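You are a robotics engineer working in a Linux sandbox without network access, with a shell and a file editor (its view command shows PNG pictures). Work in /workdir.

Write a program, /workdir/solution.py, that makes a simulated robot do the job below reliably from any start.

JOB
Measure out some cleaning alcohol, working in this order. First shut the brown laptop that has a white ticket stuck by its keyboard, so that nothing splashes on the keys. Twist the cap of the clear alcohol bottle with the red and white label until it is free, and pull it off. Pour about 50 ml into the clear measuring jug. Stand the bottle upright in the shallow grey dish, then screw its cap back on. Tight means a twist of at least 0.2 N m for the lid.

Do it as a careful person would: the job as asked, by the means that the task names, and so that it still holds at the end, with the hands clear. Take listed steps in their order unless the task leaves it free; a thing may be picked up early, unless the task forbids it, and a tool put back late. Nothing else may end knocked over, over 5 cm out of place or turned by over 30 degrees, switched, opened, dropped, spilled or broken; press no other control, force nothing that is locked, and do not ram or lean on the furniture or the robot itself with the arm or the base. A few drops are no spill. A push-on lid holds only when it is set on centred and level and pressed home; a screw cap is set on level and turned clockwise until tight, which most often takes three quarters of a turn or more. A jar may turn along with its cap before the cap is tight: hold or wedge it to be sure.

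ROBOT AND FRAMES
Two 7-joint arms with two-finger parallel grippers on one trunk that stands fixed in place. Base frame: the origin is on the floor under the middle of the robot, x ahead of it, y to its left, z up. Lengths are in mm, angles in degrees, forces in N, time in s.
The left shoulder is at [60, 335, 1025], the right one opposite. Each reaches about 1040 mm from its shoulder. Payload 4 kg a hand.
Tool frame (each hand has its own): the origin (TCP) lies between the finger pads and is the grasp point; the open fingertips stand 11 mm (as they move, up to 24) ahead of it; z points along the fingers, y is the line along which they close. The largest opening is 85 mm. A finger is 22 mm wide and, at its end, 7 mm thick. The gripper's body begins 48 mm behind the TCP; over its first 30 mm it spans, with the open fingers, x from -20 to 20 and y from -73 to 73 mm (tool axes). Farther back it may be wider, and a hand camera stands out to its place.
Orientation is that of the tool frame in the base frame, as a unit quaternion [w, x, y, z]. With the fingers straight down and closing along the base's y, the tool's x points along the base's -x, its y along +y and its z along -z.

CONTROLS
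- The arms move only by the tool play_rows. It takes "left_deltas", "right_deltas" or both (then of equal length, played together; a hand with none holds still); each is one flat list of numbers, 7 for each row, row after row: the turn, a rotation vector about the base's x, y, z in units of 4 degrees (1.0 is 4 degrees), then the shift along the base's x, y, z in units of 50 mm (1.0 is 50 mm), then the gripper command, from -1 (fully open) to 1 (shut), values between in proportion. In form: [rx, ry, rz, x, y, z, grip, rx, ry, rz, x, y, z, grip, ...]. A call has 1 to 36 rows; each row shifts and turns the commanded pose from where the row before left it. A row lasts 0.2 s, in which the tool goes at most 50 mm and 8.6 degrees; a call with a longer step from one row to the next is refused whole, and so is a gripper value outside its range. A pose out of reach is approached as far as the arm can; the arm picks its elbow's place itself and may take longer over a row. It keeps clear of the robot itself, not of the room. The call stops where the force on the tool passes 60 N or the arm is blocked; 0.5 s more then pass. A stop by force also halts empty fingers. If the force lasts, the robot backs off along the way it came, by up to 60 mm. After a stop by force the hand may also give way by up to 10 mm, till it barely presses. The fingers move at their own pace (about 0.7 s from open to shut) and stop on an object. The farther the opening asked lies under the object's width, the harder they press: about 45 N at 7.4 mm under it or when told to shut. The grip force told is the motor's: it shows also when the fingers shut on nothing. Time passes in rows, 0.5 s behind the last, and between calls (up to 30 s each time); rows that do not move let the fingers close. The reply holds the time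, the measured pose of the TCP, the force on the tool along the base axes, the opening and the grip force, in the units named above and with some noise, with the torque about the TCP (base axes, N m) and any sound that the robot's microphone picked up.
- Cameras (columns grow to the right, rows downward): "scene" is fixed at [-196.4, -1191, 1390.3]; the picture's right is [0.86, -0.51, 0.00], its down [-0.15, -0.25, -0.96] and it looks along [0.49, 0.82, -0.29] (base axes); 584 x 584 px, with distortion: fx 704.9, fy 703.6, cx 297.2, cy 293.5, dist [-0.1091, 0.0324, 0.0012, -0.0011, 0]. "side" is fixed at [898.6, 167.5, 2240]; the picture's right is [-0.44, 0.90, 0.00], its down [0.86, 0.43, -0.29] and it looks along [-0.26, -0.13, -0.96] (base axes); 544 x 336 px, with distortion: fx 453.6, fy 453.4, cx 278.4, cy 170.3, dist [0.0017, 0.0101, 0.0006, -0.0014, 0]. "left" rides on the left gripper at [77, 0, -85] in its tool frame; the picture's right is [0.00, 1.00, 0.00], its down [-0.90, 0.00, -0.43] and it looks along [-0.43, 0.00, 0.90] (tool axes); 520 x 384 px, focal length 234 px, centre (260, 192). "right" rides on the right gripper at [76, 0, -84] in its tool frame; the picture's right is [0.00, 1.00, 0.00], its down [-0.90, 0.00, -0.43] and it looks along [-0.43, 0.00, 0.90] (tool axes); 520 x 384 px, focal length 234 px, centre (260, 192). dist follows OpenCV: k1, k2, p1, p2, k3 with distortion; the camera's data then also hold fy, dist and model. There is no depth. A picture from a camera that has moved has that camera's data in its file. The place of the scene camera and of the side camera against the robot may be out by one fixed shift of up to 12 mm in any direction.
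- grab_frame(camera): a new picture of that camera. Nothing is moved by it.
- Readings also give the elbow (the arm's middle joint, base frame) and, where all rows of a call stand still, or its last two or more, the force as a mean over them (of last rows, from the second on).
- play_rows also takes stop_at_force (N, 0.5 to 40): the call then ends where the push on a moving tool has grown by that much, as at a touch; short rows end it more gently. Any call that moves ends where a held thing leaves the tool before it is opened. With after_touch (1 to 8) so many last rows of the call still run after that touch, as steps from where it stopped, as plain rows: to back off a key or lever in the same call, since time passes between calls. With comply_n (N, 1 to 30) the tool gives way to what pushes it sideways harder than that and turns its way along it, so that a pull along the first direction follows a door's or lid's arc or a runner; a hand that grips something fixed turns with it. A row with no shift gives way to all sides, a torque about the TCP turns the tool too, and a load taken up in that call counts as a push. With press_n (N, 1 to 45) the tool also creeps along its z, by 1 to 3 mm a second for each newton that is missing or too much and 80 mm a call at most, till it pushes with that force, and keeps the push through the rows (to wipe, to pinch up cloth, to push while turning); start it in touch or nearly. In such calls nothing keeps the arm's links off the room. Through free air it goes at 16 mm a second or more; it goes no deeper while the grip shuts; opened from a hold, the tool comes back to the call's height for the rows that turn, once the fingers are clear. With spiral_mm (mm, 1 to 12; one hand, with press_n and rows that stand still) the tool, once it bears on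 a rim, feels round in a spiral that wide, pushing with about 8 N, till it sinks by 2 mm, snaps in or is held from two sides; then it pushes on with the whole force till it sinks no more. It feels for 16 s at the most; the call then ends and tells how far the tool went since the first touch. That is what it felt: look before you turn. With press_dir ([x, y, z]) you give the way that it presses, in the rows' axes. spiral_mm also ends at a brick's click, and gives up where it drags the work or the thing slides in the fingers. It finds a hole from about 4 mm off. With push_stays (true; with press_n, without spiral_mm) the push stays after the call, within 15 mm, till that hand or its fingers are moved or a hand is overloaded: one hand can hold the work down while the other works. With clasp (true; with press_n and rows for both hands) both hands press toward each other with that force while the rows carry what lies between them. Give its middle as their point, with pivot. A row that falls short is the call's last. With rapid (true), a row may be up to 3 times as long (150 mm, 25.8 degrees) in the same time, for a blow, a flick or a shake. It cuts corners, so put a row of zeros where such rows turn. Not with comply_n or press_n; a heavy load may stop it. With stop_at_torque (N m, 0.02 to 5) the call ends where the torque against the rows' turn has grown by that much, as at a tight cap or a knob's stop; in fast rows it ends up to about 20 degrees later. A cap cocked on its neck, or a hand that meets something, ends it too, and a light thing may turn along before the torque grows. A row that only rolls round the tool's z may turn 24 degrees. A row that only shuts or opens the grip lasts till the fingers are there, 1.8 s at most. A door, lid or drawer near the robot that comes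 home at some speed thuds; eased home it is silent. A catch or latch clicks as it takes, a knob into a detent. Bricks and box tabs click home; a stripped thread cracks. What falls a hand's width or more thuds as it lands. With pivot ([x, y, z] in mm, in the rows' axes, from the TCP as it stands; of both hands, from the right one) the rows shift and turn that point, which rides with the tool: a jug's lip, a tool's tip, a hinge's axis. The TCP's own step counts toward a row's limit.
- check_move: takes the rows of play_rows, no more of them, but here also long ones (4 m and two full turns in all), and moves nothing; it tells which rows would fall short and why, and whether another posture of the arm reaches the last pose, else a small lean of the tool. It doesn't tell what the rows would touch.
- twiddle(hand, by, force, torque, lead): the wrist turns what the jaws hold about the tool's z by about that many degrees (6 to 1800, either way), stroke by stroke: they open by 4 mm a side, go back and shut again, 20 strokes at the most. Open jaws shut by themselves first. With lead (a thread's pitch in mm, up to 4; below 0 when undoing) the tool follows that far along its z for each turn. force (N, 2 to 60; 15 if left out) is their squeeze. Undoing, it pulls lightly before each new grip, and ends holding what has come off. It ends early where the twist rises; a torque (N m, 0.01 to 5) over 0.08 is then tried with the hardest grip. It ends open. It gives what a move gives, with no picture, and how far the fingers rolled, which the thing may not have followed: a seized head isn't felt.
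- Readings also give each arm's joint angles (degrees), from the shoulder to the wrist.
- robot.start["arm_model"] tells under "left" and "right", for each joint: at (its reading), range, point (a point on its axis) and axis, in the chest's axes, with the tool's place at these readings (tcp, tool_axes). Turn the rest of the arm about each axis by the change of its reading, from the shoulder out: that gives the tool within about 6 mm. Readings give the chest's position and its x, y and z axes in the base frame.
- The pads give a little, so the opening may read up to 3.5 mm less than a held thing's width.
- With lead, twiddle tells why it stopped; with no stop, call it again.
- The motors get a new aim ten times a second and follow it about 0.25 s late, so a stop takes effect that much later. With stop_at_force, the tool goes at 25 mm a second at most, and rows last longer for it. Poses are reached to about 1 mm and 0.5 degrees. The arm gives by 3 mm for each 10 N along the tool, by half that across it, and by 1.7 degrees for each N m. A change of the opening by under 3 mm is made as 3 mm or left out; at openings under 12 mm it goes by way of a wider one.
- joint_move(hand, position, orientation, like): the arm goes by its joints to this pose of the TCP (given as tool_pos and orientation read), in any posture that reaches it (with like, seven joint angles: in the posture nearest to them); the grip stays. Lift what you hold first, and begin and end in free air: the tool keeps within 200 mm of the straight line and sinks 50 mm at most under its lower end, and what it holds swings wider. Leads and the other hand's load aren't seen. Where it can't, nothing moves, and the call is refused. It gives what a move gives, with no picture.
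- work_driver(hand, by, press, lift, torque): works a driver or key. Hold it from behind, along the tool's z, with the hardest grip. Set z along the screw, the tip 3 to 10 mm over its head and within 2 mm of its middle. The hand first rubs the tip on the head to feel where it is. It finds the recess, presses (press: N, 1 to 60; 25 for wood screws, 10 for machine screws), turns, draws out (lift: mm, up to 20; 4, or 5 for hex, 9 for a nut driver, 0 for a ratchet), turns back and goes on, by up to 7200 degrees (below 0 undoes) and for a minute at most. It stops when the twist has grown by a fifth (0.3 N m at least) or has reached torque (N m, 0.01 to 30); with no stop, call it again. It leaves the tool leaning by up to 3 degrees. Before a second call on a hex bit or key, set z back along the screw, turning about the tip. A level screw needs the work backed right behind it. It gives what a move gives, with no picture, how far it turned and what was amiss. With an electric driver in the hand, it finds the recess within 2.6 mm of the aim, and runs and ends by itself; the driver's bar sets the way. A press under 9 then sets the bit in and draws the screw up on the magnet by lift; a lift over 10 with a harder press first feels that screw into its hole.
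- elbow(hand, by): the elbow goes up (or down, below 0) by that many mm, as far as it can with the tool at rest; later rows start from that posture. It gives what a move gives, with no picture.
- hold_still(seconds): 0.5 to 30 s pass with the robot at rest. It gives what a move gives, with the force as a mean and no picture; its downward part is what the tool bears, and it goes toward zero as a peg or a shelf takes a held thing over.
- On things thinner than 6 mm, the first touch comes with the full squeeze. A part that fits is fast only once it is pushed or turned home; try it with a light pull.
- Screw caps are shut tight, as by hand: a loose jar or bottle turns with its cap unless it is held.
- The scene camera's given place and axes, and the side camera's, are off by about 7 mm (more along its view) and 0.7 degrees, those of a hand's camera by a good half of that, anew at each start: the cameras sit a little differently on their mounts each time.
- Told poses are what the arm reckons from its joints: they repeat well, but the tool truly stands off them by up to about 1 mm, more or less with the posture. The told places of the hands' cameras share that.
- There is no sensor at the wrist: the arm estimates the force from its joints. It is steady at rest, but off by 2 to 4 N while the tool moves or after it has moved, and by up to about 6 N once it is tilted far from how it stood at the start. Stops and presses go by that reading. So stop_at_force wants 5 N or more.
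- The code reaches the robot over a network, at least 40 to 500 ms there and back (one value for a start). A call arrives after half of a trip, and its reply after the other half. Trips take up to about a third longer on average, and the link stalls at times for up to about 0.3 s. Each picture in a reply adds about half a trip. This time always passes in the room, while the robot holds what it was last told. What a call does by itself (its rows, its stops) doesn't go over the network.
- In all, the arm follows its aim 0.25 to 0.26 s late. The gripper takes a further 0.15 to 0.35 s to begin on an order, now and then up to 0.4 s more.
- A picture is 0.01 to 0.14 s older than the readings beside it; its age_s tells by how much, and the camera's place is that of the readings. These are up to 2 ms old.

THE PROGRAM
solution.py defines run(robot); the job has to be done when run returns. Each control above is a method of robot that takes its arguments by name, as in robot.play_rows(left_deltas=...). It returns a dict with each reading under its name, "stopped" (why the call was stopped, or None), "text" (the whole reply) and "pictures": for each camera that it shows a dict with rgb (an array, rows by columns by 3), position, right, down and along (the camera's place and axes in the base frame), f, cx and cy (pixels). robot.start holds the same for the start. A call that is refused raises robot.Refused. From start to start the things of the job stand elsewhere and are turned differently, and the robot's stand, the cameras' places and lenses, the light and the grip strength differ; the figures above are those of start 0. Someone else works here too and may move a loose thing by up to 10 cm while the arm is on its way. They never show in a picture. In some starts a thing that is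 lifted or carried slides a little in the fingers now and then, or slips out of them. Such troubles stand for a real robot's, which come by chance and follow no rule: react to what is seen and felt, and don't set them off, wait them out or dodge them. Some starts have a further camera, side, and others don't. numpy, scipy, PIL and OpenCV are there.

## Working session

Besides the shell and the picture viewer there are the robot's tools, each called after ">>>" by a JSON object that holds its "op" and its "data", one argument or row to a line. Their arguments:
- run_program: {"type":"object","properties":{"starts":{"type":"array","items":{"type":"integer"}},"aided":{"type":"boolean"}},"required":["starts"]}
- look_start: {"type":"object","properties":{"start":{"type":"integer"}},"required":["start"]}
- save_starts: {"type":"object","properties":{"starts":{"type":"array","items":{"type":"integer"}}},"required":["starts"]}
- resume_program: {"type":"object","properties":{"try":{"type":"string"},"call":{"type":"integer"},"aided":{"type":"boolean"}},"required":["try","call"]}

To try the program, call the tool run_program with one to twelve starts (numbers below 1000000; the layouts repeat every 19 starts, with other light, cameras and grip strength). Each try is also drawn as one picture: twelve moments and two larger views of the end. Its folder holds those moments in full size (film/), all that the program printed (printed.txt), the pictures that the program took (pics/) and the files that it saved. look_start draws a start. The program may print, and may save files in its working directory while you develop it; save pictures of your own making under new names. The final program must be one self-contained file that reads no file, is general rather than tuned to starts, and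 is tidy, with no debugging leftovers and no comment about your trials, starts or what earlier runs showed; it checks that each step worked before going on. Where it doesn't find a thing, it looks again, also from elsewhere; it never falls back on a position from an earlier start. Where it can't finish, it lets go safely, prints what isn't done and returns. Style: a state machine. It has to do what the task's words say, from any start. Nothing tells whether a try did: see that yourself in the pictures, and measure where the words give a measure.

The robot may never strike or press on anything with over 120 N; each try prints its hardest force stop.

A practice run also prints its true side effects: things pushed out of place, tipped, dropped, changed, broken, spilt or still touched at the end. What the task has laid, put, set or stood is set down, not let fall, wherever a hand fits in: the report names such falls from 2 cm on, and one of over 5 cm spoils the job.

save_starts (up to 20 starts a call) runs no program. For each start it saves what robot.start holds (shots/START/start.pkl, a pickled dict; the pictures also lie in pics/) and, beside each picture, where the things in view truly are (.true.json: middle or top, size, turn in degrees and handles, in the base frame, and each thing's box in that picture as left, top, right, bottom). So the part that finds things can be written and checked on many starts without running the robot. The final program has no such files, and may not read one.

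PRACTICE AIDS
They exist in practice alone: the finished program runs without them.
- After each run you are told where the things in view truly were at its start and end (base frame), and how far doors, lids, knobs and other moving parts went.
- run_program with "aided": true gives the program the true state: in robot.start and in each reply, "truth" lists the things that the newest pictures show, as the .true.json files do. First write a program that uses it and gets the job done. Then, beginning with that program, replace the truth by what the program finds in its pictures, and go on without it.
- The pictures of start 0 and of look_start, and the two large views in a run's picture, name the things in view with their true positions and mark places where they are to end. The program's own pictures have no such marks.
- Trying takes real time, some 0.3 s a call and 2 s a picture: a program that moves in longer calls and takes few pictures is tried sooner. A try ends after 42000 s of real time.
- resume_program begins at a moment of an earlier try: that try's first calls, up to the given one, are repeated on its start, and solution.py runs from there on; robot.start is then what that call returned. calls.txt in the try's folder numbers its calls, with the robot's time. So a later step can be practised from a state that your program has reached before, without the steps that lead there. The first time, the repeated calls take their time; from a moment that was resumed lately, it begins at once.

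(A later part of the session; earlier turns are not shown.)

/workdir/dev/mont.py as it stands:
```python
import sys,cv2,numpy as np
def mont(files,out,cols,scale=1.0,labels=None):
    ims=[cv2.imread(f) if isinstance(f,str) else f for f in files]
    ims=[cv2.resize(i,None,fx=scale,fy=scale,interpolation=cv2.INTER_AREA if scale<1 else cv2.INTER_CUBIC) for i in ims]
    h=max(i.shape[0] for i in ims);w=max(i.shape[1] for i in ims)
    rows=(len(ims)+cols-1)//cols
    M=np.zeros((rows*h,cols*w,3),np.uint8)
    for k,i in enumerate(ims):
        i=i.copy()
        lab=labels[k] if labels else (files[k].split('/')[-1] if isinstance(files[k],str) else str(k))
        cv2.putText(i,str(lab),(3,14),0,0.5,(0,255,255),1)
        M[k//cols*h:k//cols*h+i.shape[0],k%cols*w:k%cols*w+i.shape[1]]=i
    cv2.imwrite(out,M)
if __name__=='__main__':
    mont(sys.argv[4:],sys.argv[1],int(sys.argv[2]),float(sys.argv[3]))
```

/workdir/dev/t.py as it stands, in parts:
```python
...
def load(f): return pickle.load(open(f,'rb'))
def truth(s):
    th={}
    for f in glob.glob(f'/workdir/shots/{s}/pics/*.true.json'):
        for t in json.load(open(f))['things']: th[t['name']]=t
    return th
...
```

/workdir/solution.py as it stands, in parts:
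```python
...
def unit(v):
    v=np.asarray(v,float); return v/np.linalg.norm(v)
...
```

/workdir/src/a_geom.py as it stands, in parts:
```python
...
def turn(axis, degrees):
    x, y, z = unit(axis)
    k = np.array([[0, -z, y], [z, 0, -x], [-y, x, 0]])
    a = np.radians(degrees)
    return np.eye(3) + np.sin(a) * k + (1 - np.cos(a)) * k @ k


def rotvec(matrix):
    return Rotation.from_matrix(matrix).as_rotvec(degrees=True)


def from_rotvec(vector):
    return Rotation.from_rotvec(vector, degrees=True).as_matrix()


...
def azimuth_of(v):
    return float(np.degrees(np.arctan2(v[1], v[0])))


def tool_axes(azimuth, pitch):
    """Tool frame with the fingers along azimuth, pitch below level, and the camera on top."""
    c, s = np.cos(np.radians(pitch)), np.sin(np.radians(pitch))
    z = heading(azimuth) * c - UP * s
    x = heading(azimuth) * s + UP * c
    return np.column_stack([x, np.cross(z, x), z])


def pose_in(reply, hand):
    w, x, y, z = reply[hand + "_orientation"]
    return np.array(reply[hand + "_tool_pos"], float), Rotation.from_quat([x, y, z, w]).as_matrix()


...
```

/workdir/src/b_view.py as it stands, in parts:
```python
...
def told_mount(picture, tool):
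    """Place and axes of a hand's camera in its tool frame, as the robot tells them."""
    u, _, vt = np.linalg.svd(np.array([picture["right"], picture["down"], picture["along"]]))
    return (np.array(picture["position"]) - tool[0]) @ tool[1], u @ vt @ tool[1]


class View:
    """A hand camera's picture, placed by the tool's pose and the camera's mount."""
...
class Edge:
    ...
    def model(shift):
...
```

View /workdir/view/a.png

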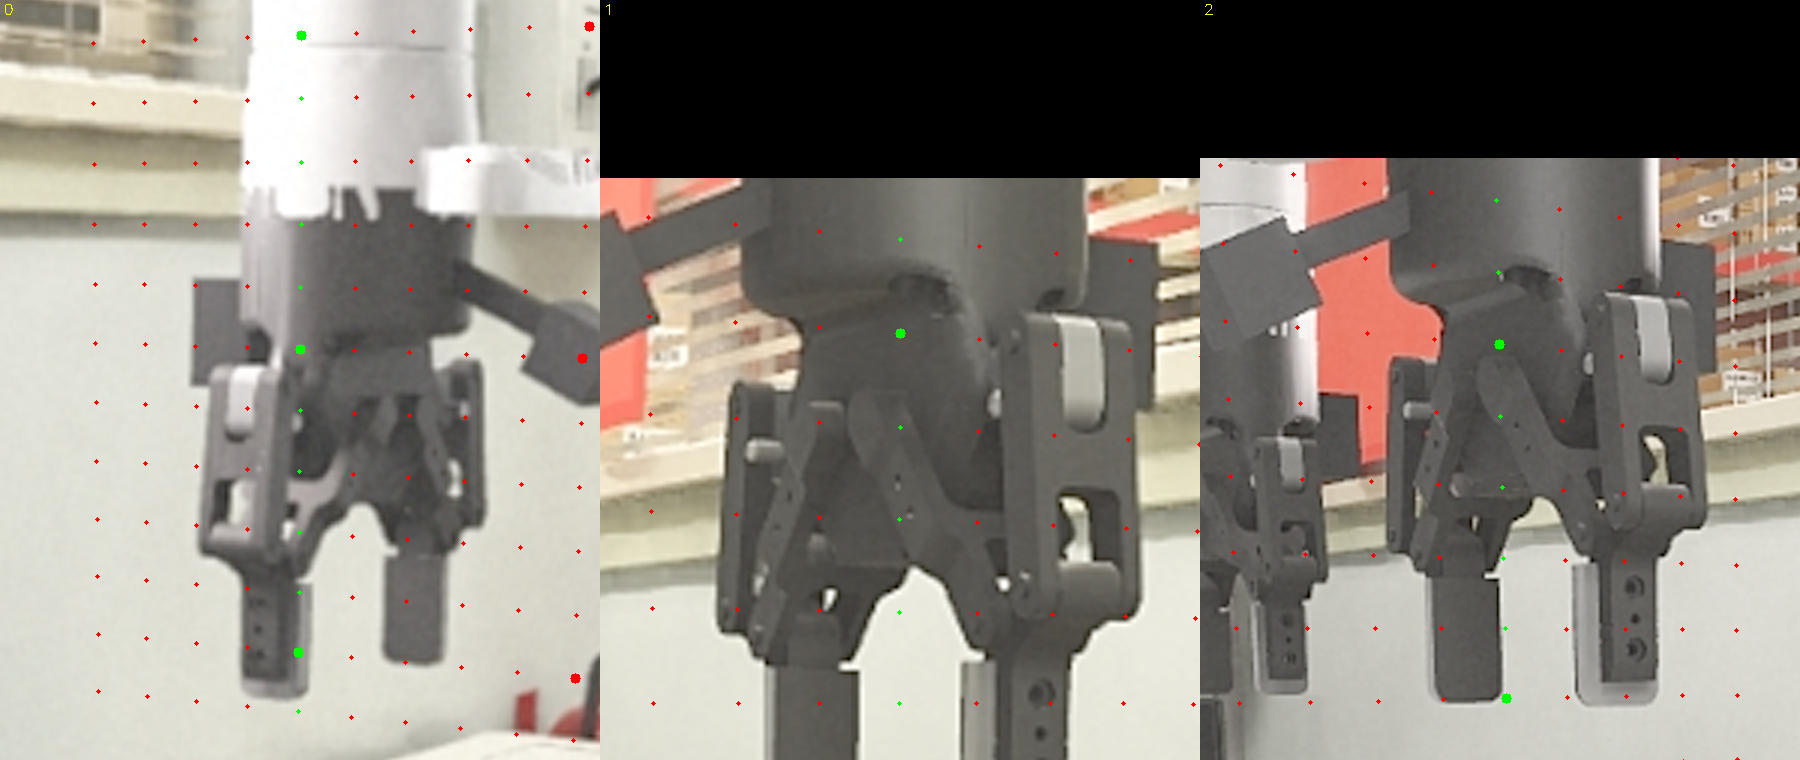

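```bash
cd /workdir; cat > src/e_body.py <<'E'

# ---------------------------------------------------------------- the robot

class Trouble(Exception):
    """A step did not work."""


class Arm:
    """One arm's kinematics, from the robot's own model of it."""

    def __init__(self, model, chest):
        self.at = np.array(model["at"])
        self.low, self.high = np.array(model["range"], float).T
        self.points, self.axes = np.array(model["point"]) + chest, unit(model["axis"])
        self.tcp, self.tool = np.array(model["tcp"]) + chest, np.array(model["tool_axes"]).T
        self.shoulder = np.append(self.points[0, :2], self.points[1, 2])
        self.upper = np.linalg.norm(self.points[3] - self.shoulder)
        self.fore = np.linalg.norm(self.points[5] - self.points[3])
        self.hand = np.linalg.norm(self.tcp - self.points[5])

    def forward(self, angles):
        r, t, points, axes = np.eye(3), np.zeros(3), [], []
        for point, axis, change in zip(self.points, self.axes, angles - self.at):
            points.append(r @ point + t)
            axes.append(r @ axis)
            q = turn(axes[-1], change)
            r, t = q @ r, q @ (t - points[-1]) + points[-1]
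        return r @ self.tcp + t, r @ self.tool, np.array(points), np.array(axes)

    def solve(self, pose, angles):
        """Joint angles for the pose, with the rolling joints drawn to their middles, or None."""
        angles = np.array(angles, float)
        for step in range(50):
            tcp, tool, points, axes = self.forward(angles)
            miss = np.append(pose[0] - tcp, 200 * np.radians(rotvec(pose[1] @ tool.T)))
            if step > 20 and np.linalg.norm(miss) < 1:
                return angles
            jacobian = np.hstack([np.cross(axes, tcp - points), 200 * axes]).T
            inverse = jacobian.T @ np.linalg.inv(jacobian @ jacobian.T + 100 * np.eye(6))
            pull = -angles * [0, 0, 0.3, 0, 0.03, 0, 0.03] * (step < 20)
            change = np.degrees(inverse @ miss) + pull - inverse @ jacobian @ pull
            angles = np.clip(angles + change * min(1, 20 / np.abs(change).max()), self.low + 3, self.high - 3)
        return None

    def posture(self, pose):
        """An elbow-up posture for the pose that leaves the wrist room to turn both ways, or None."""
        base = np.sign(self.axes[0, 2]) * azimuth_of(self.elbow_and_wrist(pose)[1] - self.shoulder)
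        found = [self.solve(pose, [base, 25, 0, 95, roll, bend, 0]) for bend in (-45, 45) for roll in (-60, 60)]
        found = [q for q in found if q is not None]
        return min(found, key=lambda q: np.sum(q[[2, 4, 6]] ** 2 * [3, 1, 1]), default=None)

    def elbow_and_wrist(self, pose):
        wrist = pose[0] - self.hand * pose[1][:, 2]
        along, span = unit(wrist - self.shoulder), np.linalg.norm(wrist - self.shoulder)
        out = min((span ** 2 + self.upper ** 2 - self.fore ** 2) / (2 * span), self.upper)
        return self.shoulder + out * along + np.sqrt(self.upper ** 2 - out ** 2) * unit(UP - along[2] * along), wrist

    def slack(self, pose):
        """About how many mm the pose lies within the arm's reach; below 0 outside it."""
        elbow, wrist = self.elbow_and_wrist(pose)
        span = np.linalg.norm(wrist - self.shoulder)
        bend = np.degrees(np.arccos(np.clip(unit(wrist - elbow) @ pose[1][:, 2], -1, 1)))
        return min(self.upper + self.fore - 8 - span, span - 265, 4 * (self.high[5] - 8 - bend))


def between(a, b, step, degrees):
    """Poses on the straight way from a to b, eased in and out."""
    spin = rotvec(b[1] @ a[1].T)
    rows = max(np.linalg.norm(b[0] - a[0]) / step, np.linalg.norm(spin) / degrees)
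    n = int(np.ceil(rows)) + (2 if rows > 2 else 0) or 1
    speed = np.minimum(1, np.minimum(np.arange(1, n + 1), np.arange(n, 0, -1)) / 3) if rows > 2 else np.ones(n)
    return [(a[0] + s * (b[0] - a[0]), from_rotvec(s * spin) @ a[1]) for s in np.cumsum(speed) / speed.sum()]


class Body:
    """The robot's controls in terms of poses: (place, axes) of a tool in the base frame."""

    def __init__(self, robot):
        self.robot, self.reply = robot, robot.start
        chest = np.array(self.reply["chest position"])
        self.arms = {h: Arm(self.reply["arm_model"][h], chest) for h in HANDS}
        self.asked = {h: 85.0 for h in HANDS}
        self.mounts = {h: told_mount(self.reply["pictures"][h], self.pose(h)) for h in HANDS}
        self.settled = True

    def pose(self, hand):
        return pose_in(self.reply, hand)

    def opening(self, hand):
        return self.reply[hand + "_grip_width"]

    def rest(self, seconds=0.5):
        self.reply, self.settled = self.robot.hold_still(seconds=seconds), True

    def shot(self, hand):
        """A new picture with the tool's pose and opening."""
        if not self.settled:
            self.rest()
        return self.robot.grab_frame(camera=hand)["pictures"][hand], self.pose(hand), self.opening(hand)

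    def look(self, hand):
        return View(*self.shot(hand), self.mounts[hand])

    def rows(self, hand, poses):
        rows, before = [], self.pose(hand)
        for pose in poses:
            rows.append([*(rotvec(pose[1] @ before[1].T) / 4), *((pose[0] - before[0]) / 50),
                         1 - 2 * self.asked[hand] / 85])
            before = pose
        return [{hand + "_deltas": [float(v) for row in rows[i:i + 36] for v in row]}
                for i in range(0, len(rows), 36)]

    def follow(self, hand, poses, **options):
        """Plays one row for each pose; tells why it stopped early, or None."""
        for call in self.rows(hand, poses):
            self.reply, self.settled = self.robot.play_rows(**call, **options), False
            if self.reply["stopped"]:
                break
        return self.reply["stopped"]

    def can_follow(self, hand, poses):
        poses = poses[::-1][::int(np.ceil(len(poses) / 36))][::-1]
        return hand + " hand would fall short" not in self.robot.check_move(**self.rows(hand, poses)[0])

    def arrived(self, hand, pose):
        here = self.pose(hand)
        return np.linalg.norm(here[0] - pose[0]) < 5 and np.linalg.norm(rotvec(here[1] @ pose[1].T)) < 3

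    def move(self, hand, *stations, step=35.0, degrees=6.0):
        """Goes through the poses on straight lines."""
        poses = [self.pose(hand)]
        for station in stations:
            poses += between(poses[-1], station, step, degrees)
        stopped = self.follow(hand, poses[1:])
        if not stopped and not self.arrived(hand, poses[-1]):
            stopped = self.follow(hand, between(self.pose(hand), poses[-1], step / 2, degrees / 2))
        if stopped or not self.arrived(hand, poses[-1]):
            raise Trouble(f"the {hand} hand did not get to its place: {stopped or 'out of reach'}")

    def shift(self, hand, by, step=35.0):
        place, axes = self.pose(hand)
        self.move(hand, (place + by, axes), step=step)

    def swing(self, hand, pose):
        """Goes to a pose in free air by the joints, into a good posture; on a straight line if that is refused."""
        like = self.arms[hand].posture(pose)
        x, y, z, w = Rotation.from_matrix(pose[1]).as_quat().tolist()
        if like is not None:
            try:
                self.reply = self.robot.joint_move(hand=hand, position=pose[0].tolist(),
                                                   orientation=[w, x, y, z], like=like.tolist())
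                self.settled = False
            except self.robot.Refused:
                pass
        if not self.arrived(hand, pose):
            self.move(hand, pose)

    def grip(self, hand, opening):
        self.asked[hand] = opening
        self.follow(hand, [self.pose(hand)])

E
cat > dev/rec.py <<'E'

import pickle, time, sys
np.set_printoptions(precision=1, suppress=True, linewidth=170)
class Rec:
    """records every picture with readings and truth"""
    def __init__(s, robot):
        s.r=robot; s.start=robot.start; s.Refused=robot.Refused; s.last=robot.start; s.truth={}; s.n=0; s.tag='x'; s.t0=time.time()
        s.note(robot.start)
        if 'pictures' in s.start: pickle.dump({k:v for k,v in s.start.items()},open('start.pkl','wb'))
    def note(s,o):
        if 'left_tool_pos' in o: s.last=o
        for t in o.get('truth') or []: s.truth[t['name']]=t
    def __getattr__(s,name):
        def f(**kw):
            try: o=getattr(s.r,name)(**kw)
            except s.Refused as e: print('REFUSED',name,e); raise
            s.note(o)
            extra=[l for l in o['text'].split('\n') if not l.startswith(('left','right','chest','clock','taken','every row'))]
            if extra or 'would fall short' in o['text']: print('   [%s] %s'%(name,(' | '.join(extra) or o['text'])[:260]))
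            if name=='grab_frame':
                s.n+=1; c=kw['camera']
                pickle.dump(dict(pic=o['pictures'][c],truth=dict(s.truth),last={k:v for k,v in s.last.items() if k not in('pictures','truth')}),open('%03d_%s_%s.pkl'%(s.n,s.tag,c),'wb'))
            return o
        return f
    def show(s,h,tag=''):
        o=s.last; print(tag,'t',o['clock'],'real %d'%(time.time()-s.t0),h,o[h+'_tool_pos'],'F',o[h+'_force'],'T',o[h+'_ft_torque'],'w',o[h+'_grip_width'],o[h+'_gripper_force'],'q',np.round(o[h+'_joint angles']).astype(int).tolist(),'elb',int(o[h+'_elbow'][2]))
E
cat > dev/x2.py <<'E'
def run(robot):
    r=Rec(robot); b=Body(r); r.tag='sv'
    P=lambda x,y,z,az,p:(np.array([x,y,z],float),tool_axes(az,p))
    b.swing('left',P(370,260,1150,0,42)); r.show('left'); b.look('left')
    b.swing('right',P(380,-400,1130,15,50)); r.show('right'); b.look('right')
    b.move('right',P(430,-130,1130,-10,50)); r.show('right'); b.look('right')
    b.move('left',P(440,380,1180,-25,50)); r.show('left'); b.look('left')
E
cat > dev/mk2.sh <<'E'
#!/bin/bash
cd /workdir; cat src/*.py dev/rec.py "$@" > solution.py
E
chmod +x dev/mk2.sh; dev/mk2.sh dev/x2.py; python3 - <<'E'
exec(open('/workdir/dev/t.py').read())
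st=load('shots/0/start.pkl')
for h,a in (('left',(370,260,1150,0,42)),('right',(380,-400,1130,15,50)),('left',(534,2,950,-75,12)),('right',(550,-100,1000,-15,50))):
    A=Arm(st['arm_model'][h],np.array(st['chest position'])); p=(np.array(a[:3],float),tool_axes(*a[3:])); t=time.time(); print(A.posture(p),A.slack(p),time.time()-t,A.upper,A.fore,A.hand)
for r in (0.5,1,2,2.1,3,5): print(np.diff([0]+[p[0][0] for p in between((np.zeros(3),np.eye(3)),(np.array([r*10,0,0]),np.eye(3)),10,5)]))
E
```

```text
[ 24.06 -29.66  -6.75 125.42  28.14  44.61 -44.36] 83.88696616376433 0.022120952606201172 420.8106106076698 314.412547459544 309.5001453957653
[-37.63 -18.57   4.03 118.99 -36.52  60.62  69.71] 120.05361406506267 0.023408889770507812 420.8450189796713 314.3826649164995 309.50029079146276
[  5.85  46.4    1.22 116.45  74.11 -73.52 -17.12] 132.4705258358975 0.022572994232177734 420.8106106076698 314.412547459544 309.5001453957653
[ 50.03  21.13   9.16 103.93  47.46  41.78 -89.84] 196.6560337178177 0.022632360458374023 420.8450189796713 314.3826649164995 309.50029079146276
[5.]
[10.]
[10. 10.]
[2.33 4.67 7.   4.67 2.33]
[ 3.33  6.67 10.    6.67  3.33]
[ 3.33  6.67 10.   10.   10.    6.67  3.33]
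```

```bash
cd /workdir; ls -la . src dev runs; wc -l src/*.py dev/*.py
```

```text
.:
total 56
drwxr-xr-x  9 agent agent  4096 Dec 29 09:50 .
drwxr-xr-x 22 root  root   4096 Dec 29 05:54 ..
drwxr-xr-x  2 agent agent  4096 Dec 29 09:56 dev
drwxr-xr-x  2 agent agent  4096 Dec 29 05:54 pics
drwxr-xr-x  8 agent agent  4096 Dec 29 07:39 runs
drwxr-xr-x 21 agent agent  4096 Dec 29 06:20 shots
-rw-r--r--  1 agent agent 19728 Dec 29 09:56 solution.py
drwxr-xr-x  2 agent agent  4096 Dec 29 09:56 src
drwxr-xr-x  3 agent agent  4096 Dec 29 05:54 start0
drwxr-xr-x  2 agent agent  4096 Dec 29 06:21 view

dev:
total 56
drwxr-xr-x 2 agent agent 4096 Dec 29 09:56 .
drwxr-xr-x 9 agent agent 4096 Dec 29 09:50 ..
-rw-r--r-- 1 agent agent 1630 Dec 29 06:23 kin.py
-rwxr-xr-x 1 agent agent   72 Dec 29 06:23 mk.sh
-rwxr-xr-x 1 agent agent   68 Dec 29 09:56 mk2.sh
-rw-r--r-- 1 agent agent  809 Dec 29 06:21 mont.py
-rw-r--r-- 1 agent agent 1585 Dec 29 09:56 rec.py
-rw-r--r-- 1 agent agent  668 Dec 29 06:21 summ.py
-rw-r--r-- 1 agent agent 1783 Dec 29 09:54 t.py
-rw-r--r-- 1 agent agent  838 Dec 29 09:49 vis.py
-rw-r--r-- 1 agent agent 1224 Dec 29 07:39 x1.py
-rw-r--r-- 1 agent agent  425 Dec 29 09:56 x2.py
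-rw-r--r-- 1 agent agent 5586 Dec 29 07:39 x_lib.py

runs:
total 32
drwxr-xr-x 8 agent agent 4096 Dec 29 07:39 .
drwxr-xr-x 9 agent agent 4096 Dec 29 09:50 ..
drwxr-xr-x 4 agent agent 4096 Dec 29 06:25 002_start0
drwxr-xr-x 4 agent agent 4096 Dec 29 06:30 003_start4
drwxr-xr-x 4 agent agent 4096 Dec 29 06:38 004_start4
drwxr-xr-x 4 agent agent 4096 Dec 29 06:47 005_start4
drwxr-xr-x 4 agent agent 4096 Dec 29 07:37 006_start4
drwxr-xr-x 4 agent agent 4096 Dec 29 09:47 007_start4

src:
total 28
drwxr-xr-x 2 agent agent 4096 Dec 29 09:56 .
drwxr-xr-x 9 agent agent 4096 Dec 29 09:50 ..
-rw-r--r-- 1 agent agent 2233 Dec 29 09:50 a_geom.py
-rw-r--r-- 1 agent agent 7793 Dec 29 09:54 b_view.py
-rw-r--r-- 1 agent agent 7692 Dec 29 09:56 e_body.py
   74 src/a_geom.py
  163 src/b_view.py
  161 src/e_body.py
   36 dev/kin.py
   15 dev/mont.py
   26 dev/rec.py
   10 dev/summ.py
   34 dev/t.py
   16 dev/vis.py
   24 dev/x1.py
    7 dev/x2.py
   99 dev/x_lib.py
  665 total
```

```bash
cd /workdir; cat src/a_geom.py src/b_view.py
```

```text
import cv2
import numpy as np
from scipy.ndimage import map_coordinates
from scipy.optimize import least_squares
from scipy.spatial.transform import Rotation

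UP = np.array([0.0, 0.0, 1.0])
HANDS = ("left", "right")


# ---------------------------------------------------------------- geometry

def unit(v):
    v = np.asarray(v, float)
    return v / np.linalg.norm(v, axis=-1, keepdims=True)


def turn(axis, degrees):
    x, y, z = unit(axis)
    k = np.array([[0, -z, y], [z, 0, -x], [-y, x, 0]])
    a = np.radians(degrees)
    return np.eye(3) + np.sin(a) * k + (1 - np.cos(a)) * k @ k


def rotvec(matrix):
    return Rotation.from_matrix(matrix).as_rotvec(degrees=True)


def from_rotvec(vector):
    return Rotation.from_rotvec(vector, degrees=True).as_matrix()


def heading(azimuth):
    a = np.radians(azimuth)
    return np.stack([np.cos(a), np.sin(a), 0 * a], -1)


def azimuth_of(v):
    return float(np.degrees(np.arctan2(v[1], v[0])))


def tool_axes(azimuth, pitch):
    """Tool frame with the fingers along azimuth, pitch below level, and the camera on top."""
    c, s = np.cos(np.radians(pitch)), np.sin(np.radians(pitch))
    z = heading(azimuth) * c - UP * s
    x = heading(azimuth) * s + UP * c
    return np.column_stack([x, np.cross(z, x), z])


def pose_in(reply, hand):
    w, x, y, z = reply[hand + "_orientation"]
    return np.array(reply[hand + "_tool_pos"], float), Rotation.from_quat([x, y, z, w]).as_matrix()


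def box(xs, ys, zs):
    return np.array([[x, y, z] for x in xs for y in ys for z in zs], float)


def line(a, b, n):
    """Points inside the segment a-b, each with its direction."""
    a, b = np.asarray(a, float), np.asarray(b, float)
    return a + np.outer((np.arange(n) + 0.5) / n, b - a), np.tile(unit(b - a), (n, 1))


def arc(centre, radius, first, last, n):
    """Points of a level circle between two azimuths, each with its direction."""
    a = first + (np.arange(n) + 0.5) / n * (last - first)
    return np.asarray(centre, float) + radius * heading(a), heading(a + 90 * np.sign(last - first))


def fingertip(opening):
    """How far the fingertips stand ahead of the TCP."""
    return float(np.interp(opening, [0, 30, 45, 60, 75, 85], [24, 22.8, 21, 18.3, 14.5, 11]))


# ---------------------------------------------------------------- pictures

def told_mount(picture, tool):
    """Place and axes of a hand's camera in its tool frame, as the robot tells them."""
    u, _, vt = np.linalg.svd(np.array([picture["right"], picture["down"], picture["along"]]))
    return (np.array(picture["position"]) - tool[0]) @ tool[1], u @ vt @ tool[1]


class View:
    """A hand camera's picture, placed by the tool's pose and the camera's mount."""

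    def __init__(self, picture, tool, opening, mount):
        self.tool, self.opening = tool, opening
        self.eye, self.axes = tool[0] + tool[1] @ mount[0], mount[1] @ tool[1].T
        self.f, self.centre = picture["f"], np.array([picture["cx"], picture["cy"]]) - 0.5
        self.rgb = cv2.GaussianBlur(picture["rgb"].astype(np.float32), (0, 0), 0.7)
        r, g, b = self.rgb.transpose(2, 0, 1)
        self.layers = {"light": np.log(self.rgb.mean(2) + 12),
                       "red": (r - (g + b) / 2) / (r + (g + b) / 2 + 24),
                       "blue": np.log(b + 12)}
        self.free = self._beside_fingers()

    def _beside_fingers(self):
        free = np.ones(self.rgb.shape[:2], np.uint8)
        gap, tip = self.opening / 2, fingertip(self.opening)
        parts = [box((-20, 24), (-42, 42), (-52, -70))]
        for side in (1, -1):
            pad = box((-12, 12), (gap - 1, gap + 9), (tip + 1, tip - 38))
            back = box((-12, 12), (gap + 8, gap + 15), (tip - 14, tip - 38))
            link = np.vstack([box((-20, 20), (gap - 2, gap + 30), (tip - 38,)),
                              box((-20, 20), (8, 75), (-60,))])
            parts += [p * [1, side, 1] for p in (pad, back, link)]
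        for part in parts:
            uv = self.project(part @ self.tool[1].T + self.tool[0])
            cv2.fillConvexPoly(free, cv2.convexHull(np.round(uv).astype(np.int32)), 0)
        free = cv2.erode(free, np.ones((7, 7), np.uint8), borderValue=0)
        return free.astype(np.float32)

    def project(self, points):
        c = (np.asarray(points, float) - self.eye) @ self.axes.T
        return c[..., :2] / np.maximum(c[..., 2:], 1.0) * self.f + self.centre

    def ray(self, uv):
        uv = (np.asarray(uv, float) - self.centre) / self.f
        return unit(np.concatenate([uv, np.ones_like(uv[..., :1])], -1) @ self.axes)

    def on_level(self, uv, z):
        d = self.ray(uv)
        return self.eye + d * ((z - self.eye[2]) / d[..., 2:])

    @staticmethod
    def sample(image, uv):
        return map_coordinates(image, [uv[..., 1], uv[..., 0]], order=1, mode="nearest")

    def sees(self, points):
        return self.sample(self.free, self.project(points)) > 0.5

    def normals(self, points, tangents):
        """Image places of a curve's points, and unit vectors to the curve's right hand."""
        uv = self.project(points)
        t = self.project(points + 0.1 * tangents) - uv
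        t /= np.linalg.norm(t, axis=-1, keepdims=True) + 1e-9
        return uv, np.stack([-t[..., 1], t[..., 0]], -1)

    def response(self, layer, kind, uv, normal):
        """How much of an edge is at uv: a rise or fall along the normal, either, or a thin line."""
        image = self.layers[layer]
        if kind == "line":
            a, b = (self.sample(image, uv + k * normal) for k in (2.2, -2.2))
            return self.sample(image, uv) - np.maximum(a, b)
        step = self.sample(image, uv + normal) - self.sample(image, uv - normal)
        return {"rise": step, "fall": -step, "step": np.abs(step)}[kind]


class Edge:
    """A curve of a thing's model and what it looks like in one view."""

    def __init__(self, view, curve, layer, kind, least=0.04, masked=True):
        self.view, (self.points, self.tangents) = view, curve
        self.layer, self.kind, self.least, self.masked = layer, kind, least, masked

    def visible(self):
        if self.masked:
            return self.view.sees(self.points)
        uv = self.view.project(self.points)
        return np.all((uv > 2) & (uv < np.array(self.view.free.shape[::-1]) - 3), -1)

    def strength(self):
        uv, normal = self.view.normals(self.points, self.tangents)
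        r = self.view.response(self.layer, self.kind, uv, normal)
        return np.clip(r / (3 * self.least), -0.3, 1) * self.visible()

    def match(self, reach):
        """The strongest such edge within reach pixels of each point: its place, normal, and if found."""
        uv, normal = self.view.normals(self.points, self.tangents)
        offsets = np.arange(-reach - 0.5, reach + 0.6, 0.5)
        r = self.view.response(self.layer, self.kind, uv[:, None] + offsets[:, None] * normal[:, None],
                               normal[:, None])
        peak = (r[:, 1:-1] >= r[:, :-2]) & (r[:, 1:-1] > r[:, 2:])
        merit = np.where(peak, r[:, 1:-1] * (1 - 0.4 * (offsets[1:-1] / reach) ** 2), 0)
        rows, k = np.arange(len(uv)), merit.argmax(1) + 1
        before, top, after = r[rows, k - 1], r[rows, k], r[rows, k + 1]
        shift = offsets[k] + 0.25 * np.clip((after - before) / (2 * top - before - after + 1e-9), -1, 1)
        return uv + shift[:, None] * normal, normal, (merit.max(1) > self.least) & self.visible()


def edge_score(edges):
    return sum(e.strength().sum() for e in edges) / sum(len(e.points) for e in edges)


def fit_edges(model, guess, spread, reaches=(6, 4, 2.5, 2)):
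    """Moves a model's parameters till its edges lie on the pictures'.

    Returns them, and for each edge the share of its visible points that found their match.
    """
    guess, spread = np.array(guess, float), np.array(spread, float)
    params = guess.copy()
    for reach in reaches:
        matches = [e.match(reach) for e in model(params)]

        def misses(p):
            return [((e.view.project(e.points) - uv) * n).sum(1)[ok]
                    for e, (uv, n, ok) in zip(model(p), matches)]

        params = least_squares(lambda p: np.concatenate(misses(p) + [0.3 * (p - guess) / spread]),
                               params, loss="cauchy", f_scale=max(0.6, reach / 4), x_scale=spread,
                               max_nfev=12).x
    shares = [np.sum(np.abs(m) < 1.2) / max(e.visible().sum(), 3) for e, m in zip(model(params), misses(params))]
    return params, np.array(shares)


PAD_STRIP = dict(x=10.5, inner=44.0, outer=49.45, front=9.5, back=-24.8)


def mount_error(views):
    """The shift of a hand's camera (tool axes), from the light strips on the open fingers' pads."""
    s = PAD_STRIP

    def model(shift):
        edges = []
        for view in views:
            for side in (1, -1):
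                ends = [(s["inner"], s["front"]), (s["inner"], s["back"]), (s["outer"], s["back"]),
                        (s["outer"], s["front"] - 18), (s["outer"], s["front"])]
                p = [view.tool[1] @ (np.array([s["x"], side * y, z]) - shift) + view.tool[0] for y, z in ends]
                inward = "fall" if side > 0 else "rise"
                edges += [Edge(view, line(p[0], p[1], 14), "light", inward, 0.1, False),
                          Edge(view, line(p[1], p[2], 6), "light", inward, 0.06, False),
                          Edge(view, line(p[2], p[3], 8), "light", inward, 0.1, False),
                          Edge(view, line(p[4], p[0], 5), "light", "step", 0.06, False)]
        return edges

    edges = model(np.zeros(3))
    steps = np.arange(-12, 12.1, 0.8)
    shifts = box(steps, steps, steps)
    score = np.zeros(len(shifts))
    for e in edges:
        points = e.points[None] - (shifts @ e.view.tool[1].T)[:, None]
        score += Edge(e.view, (points, e.tangents), e.layer, e.kind, e.least, False).strength().sum(1)
    shift, shares = fit_edges(model, shifts[score.argmax()], (2, 2, 2), (2.5, 2))
    return shift if shares.mean() > 0.5 else None
```

```bash
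cd /workdir; cat src/e_body.py dev/rec.py dev/x2.py dev/mk2.sh dev/t.py
```

```text
# ---------------------------------------------------------------- the robot

class Trouble(Exception):
    """A step did not work."""


class Arm:
    """One arm's kinematics, from the robot's own model of it."""

    def __init__(self, model, chest):
        self.at = np.array(model["at"])
        self.low, self.high = np.array(model["range"], float).T
        self.points, self.axes = np.array(model["point"]) + chest, unit(model["axis"])
        self.tcp, self.tool = np.array(model["tcp"]) + chest, np.array(model["tool_axes"]).T
        self.shoulder = np.append(self.points[0, :2], self.points[1, 2])
        self.upper = np.linalg.norm(self.points[3] - self.shoulder)
        self.fore = np.linalg.norm(self.points[5] - self.points[3])
        self.hand = np.linalg.norm(self.tcp - self.points[5])

    def forward(self, angles):
        r, t, points, axes = np.eye(3), np.zeros(3), [], []
        for point, axis, change in zip(self.points, self.axes, angles - self.at):
            points.append(r @ point + t)
            axes.append(r @ axis)
            q = turn(axes[-1], change)
            r, t = q @ r, q @ (t - points[-1]) + points[-1]
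        return r @ self.tcp + t, r @ self.tool, np.array(points), np.array(axes)

    def solve(self, pose, angles):
        """Joint angles for the pose, with the rolling joints drawn to their middles, or None."""
        angles = np.array(angles, float)
        for step in range(50):
            tcp, tool, points, axes = self.forward(angles)
            miss = np.append(pose[0] - tcp, 200 * np.radians(rotvec(pose[1] @ tool.T)))
            if step > 20 and np.linalg.norm(miss) < 1:
                return angles
            jacobian = np.hstack([np.cross(axes, tcp - points), 200 * axes]).T
            inverse = jacobian.T @ np.linalg.inv(jacobian @ jacobian.T + 100 * np.eye(6))
            pull = -angles * [0, 0, 0.3, 0, 0.03, 0, 0.03] * (step < 20)
            change = np.degrees(inverse @ miss) + pull - inverse @ jacobian @ pull
            angles = np.clip(angles + change * min(1, 20 / np.abs(change).max()), self.low + 3, self.high - 3)
        return None

    def posture(self, pose):
        """An elbow-up posture for the pose that leaves the wrist room to turn both ways, or None."""
        base = np.sign(self.axes[0, 2]) * azimuth_of(self.elbow_and_wrist(pose)[1] - self.shoulder)
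        found = [self.solve(pose, [base, 25, 0, 95, roll, bend, 0]) for bend in (-45, 45) for roll in (-60, 60)]
        found = [q for q in found if q is not None]
        return min(found, key=lambda q: np.sum(q[[2, 4, 6]] ** 2 * [3, 1, 1]), default=None)

    def elbow_and_wrist(self, pose):
        wrist = pose[0] - self.hand * pose[1][:, 2]
        along, span = unit(wrist - self.shoulder), np.linalg.norm(wrist - self.shoulder)
        out = min((span ** 2 + self.upper ** 2 - self.fore ** 2) / (2 * span), self.upper)
        return self.shoulder + out * along + np.sqrt(self.upper ** 2 - out ** 2) * unit(UP - along[2] * along), wrist

    def slack(self, pose):
        """About how many mm the pose lies within the arm's reach; below 0 outside it."""
        elbow, wrist = self.elbow_and_wrist(pose)
        span = np.linalg.norm(wrist - self.shoulder)
        bend = np.degrees(np.arccos(np.clip(unit(wrist - elbow) @ pose[1][:, 2], -1, 1)))
        return min(self.upper + self.fore - 8 - span, span - 265, 4 * (self.high[5] - 8 - bend))


def between(a, b, step, degrees):
    """Poses on the straight way from a to b, eased in and out."""
    spin = rotvec(b[1] @ a[1].T)
    rows = max(np.linalg.norm(b[0] - a[0]) / step, np.linalg.norm(spin) / degrees)
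    n = int(np.ceil(rows)) + (2 if rows > 2 else 0) or 1
    speed = np.minimum(1, np.minimum(np.arange(1, n + 1), np.arange(n, 0, -1)) / 3) if rows > 2 else np.ones(n)
    return [(a[0] + s * (b[0] - a[0]), from_rotvec(s * spin) @ a[1]) for s in np.cumsum(speed) / speed.sum()]


class Body:
    """The robot's controls in terms of poses: (place, axes) of a tool in the base frame."""

    def __init__(self, robot):
        self.robot, self.reply = robot, robot.start
        chest = np.array(self.reply["chest position"])
        self.arms = {h: Arm(self.reply["arm_model"][h], chest) for h in HANDS}
        self.asked = {h: 85.0 for h in HANDS}
        self.mounts = {h: told_mount(self.reply["pictures"][h], self.pose(h)) for h in HANDS}
        self.settled = True

    def pose(self, hand):
        return pose_in(self.reply, hand)

    def opening(self, hand):
        return self.reply[hand + "_grip_width"]

    def rest(self, seconds=0.5):
        self.reply, self.settled = self.robot.hold_still(seconds=seconds), True

    def shot(self, hand):
        """A new picture with the tool's pose and opening."""
        if not self.settled:
            self.rest()
        return self.robot.grab_frame(camera=hand)["pictures"][hand], self.pose(hand), self.opening(hand)

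    def look(self, hand):
        return View(*self.shot(hand), self.mounts[hand])

    def rows(self, hand, poses):
        rows, before = [], self.pose(hand)
        for pose in poses:
            rows.append([*(rotvec(pose[1] @ before[1].T) / 4), *((pose[0] - before[0]) / 50),
                         1 - 2 * self.asked[hand] / 85])
            before = pose
        return [{hand + "_deltas": [float(v) for row in rows[i:i + 36] for v in row]}
                for i in range(0, len(rows), 36)]

    def follow(self, hand, poses, **options):
        """Plays one row for each pose; tells why it stopped early, or None."""
        for call in self.rows(hand, poses):
            self.reply, self.settled = self.robot.play_rows(**call, **options), False
            if self.reply["stopped"]:
                break
        return self.reply["stopped"]

    def can_follow(self, hand, poses):
        poses = poses[::-1][::int(np.ceil(len(poses) / 36))][::-1]
        return hand + " hand would fall short" not in self.robot.check_move(**self.rows(hand, poses)[0])

    def arrived(self, hand, pose):
        here = self.pose(hand)
        return np.linalg.norm(here[0] - pose[0]) < 5 and np.linalg.norm(rotvec(here[1] @ pose[1].T)) < 3

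    def move(self, hand, *stations, step=35.0, degrees=6.0):
        """Goes through the poses on straight lines."""
        poses = [self.pose(hand)]
        for station in stations:
            poses += between(poses[-1], station, step, degrees)
        stopped = self.follow(hand, poses[1:])
        if not stopped and not self.arrived(hand, poses[-1]):
            stopped = self.follow(hand, between(self.pose(hand), poses[-1], step / 2, degrees / 2))
        if stopped or not self.arrived(hand, poses[-1]):
            raise Trouble(f"the {hand} hand did not get to its place: {stopped or 'out of reach'}")

    def shift(self, hand, by, step=35.0):
        place, axes = self.pose(hand)
        self.move(hand, (place + by, axes), step=step)

    def swing(self, hand, pose):
        """Goes to a pose in free air by the joints, into a good posture; on a straight line if that is refused."""
        like = self.arms[hand].posture(pose)
        x, y, z, w = Rotation.from_matrix(pose[1]).as_quat().tolist()
        if like is not None:
            try:
                self.reply = self.robot.joint_move(hand=hand, position=pose[0].tolist(),
                                                   orientation=[w, x, y, z], like=like.tolist())
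                self.settled = False
            except self.robot.Refused:
                pass
        if not self.arrived(hand, pose):
            self.move(hand, pose)

    def grip(self, hand, opening):
        self.asked[hand] = opening
        self.follow(hand, [self.pose(hand)])


import pickle, time, sys
np.set_printoptions(precision=1, suppress=True, linewidth=170)
class Rec:
    """records every picture with readings and truth"""
    def __init__(s, robot):
        s.r=robot; s.start=robot.start; s.Refused=robot.Refused; s.last=robot.start; s.truth={}; s.n=0; s.tag='x'; s.t0=time.time()
        s.note(robot.start)
        if 'pictures' in s.start: pickle.dump({k:v for k,v in s.start.items()},open('start.pkl','wb'))
    def note(s,o):
        if 'left_tool_pos' in o: s.last=o
        for t in o.get('truth') or []: s.truth[t['name']]=t
    def __getattr__(s,name):
        def f(**kw):
            try: o=getattr(s.r,name)(**kw)
            except s.Refused as e: print('REFUSED',name,e); raise
            s.note(o)
            extra=[l for l in o['text'].split('\n') if not l.startswith(('left','right','chest','clock','taken','every row'))]
            if extra or 'would fall short' in o['text']: print('   [%s] %s'%(name,(' | '.join(extra) or o['text'])[:260]))
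            if name=='grab_frame':
                s.n+=1; c=kw['camera']
                pickle.dump(dict(pic=o['pictures'][c],truth=dict(s.truth),last={k:v for k,v in s.last.items() if k not in('pictures','truth')}),open('%03d_%s_%s.pkl'%(s.n,s.tag,c),'wb'))
            return o
        return f
    def show(s,h,tag=''):
        o=s.last; print(tag,'t',o['clock'],'real %d'%(time.time()-s.t0),h,o[h+'_tool_pos'],'F',o[h+'_force'],'T',o[h+'_ft_torque'],'w',o[h+'_grip_width'],o[h+'_gripper_force'],'q',np.round(o[h+'_joint angles']).astype(int).tolist(),'elb',int(o[h+'_elbow'][2]))
def run(robot):
    r=Rec(robot); b=Body(r); r.tag='sv'
    P=lambda x,y,z,az,p:(np.array([x,y,z],float),tool_axes(az,p))
    b.swing('left',P(370,260,1150,0,42)); r.show('left'); b.look('left')
    b.swing('right',P(380,-400,1130,15,50)); r.show('right'); b.look('right')
    b.move('right',P(430,-130,1130,-10,50)); r.show('right'); b.look('right')
    b.move('left',P(440,380,1180,-25,50)); r.show('left'); b.look('left')
#!/bin/bash
cd /workdir; cat src/*.py dev/rec.py "$@" > solution.py
import sys,glob,json,pickle,os,time
sys.path.insert(0,'/workdir/dev')
for _f in sorted(glob.glob('/workdir/src/*.py')): exec(compile(open(_f).read(),_f,'exec'))
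from mont import mont
np.set_printoptions(precision=2,suppress=True,linewidth=170)
def load(f): return pickle.load(open(f,'rb'))
def truth(s):
    th={}
    for f in glob.glob(f'/workdir/shots/{s}/pics/*.true.json'):
        for t in json.load(open(f))['things']: th[t['name']]=t
    return th
_M={}
def mount_of(s,h):
    if (s,h) not in _M:
        st=load(f'/workdir/shots/{s}/start.pkl'); m=told_mount(st['pictures'][h],pose_in(st,h))
        e=mount_error([View(st['pictures'][h],pose_in(st,h),85,m)]); _M[s,h]=(m[0]+e,m[1])
    return _M[s,h]
def sview(s,h):
    st=load(f'/workdir/shots/{s}/start.pkl'); return View(st['pictures'][h],pose_in(st,h),st[h+'_grip_width'],mount_of(s,h))
def pview(f,h,s):
    d=load(f); return View(d['pic'],pose_in(d['last'],h),d['last'][h+'_grip_width'],mount_of(s,h))
def show(v,edges=(),k=2,gamma=1,pts=None,mask=False):
    im=(255*(np.clip(v.rgb,0,255)/255)**gamma).astype(np.uint8)[...,::-1]
    if mask: im=im.copy(); im[v.free<.5]//=2; im[...,0][v.free<.5]+=90
    im=cv2.resize(im,None,fx=k,fy=k,interpolation=cv2.INTER_CUBIC)
    P=[e.points for e in edges if e.view is v]+([pts] if pts is not None else [])
    for p in P:
        for u,w in v.project(p).reshape(-1,2):
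            if abs(u)<3000 and abs(w)<3000: cv2.circle(im,(int((u+.5)*k),int((w+.5)*k)),1,(0,255,0),-1)
    return im
def sproj(p,X):
    c=(np.asarray(X,float)-p['position'])@np.array([p['right'],p['down'],p['along']]).T
    K=np.array([[p['f'],0,p['cx']],[0,p['fy'],p['cy']],[0,0,1]])
    return cv2.projectPoints(c.reshape(-1,1,3),np.zeros(3),np.zeros(3),K,np.array(p['dist'],float))[0].reshape(-1,2)
```

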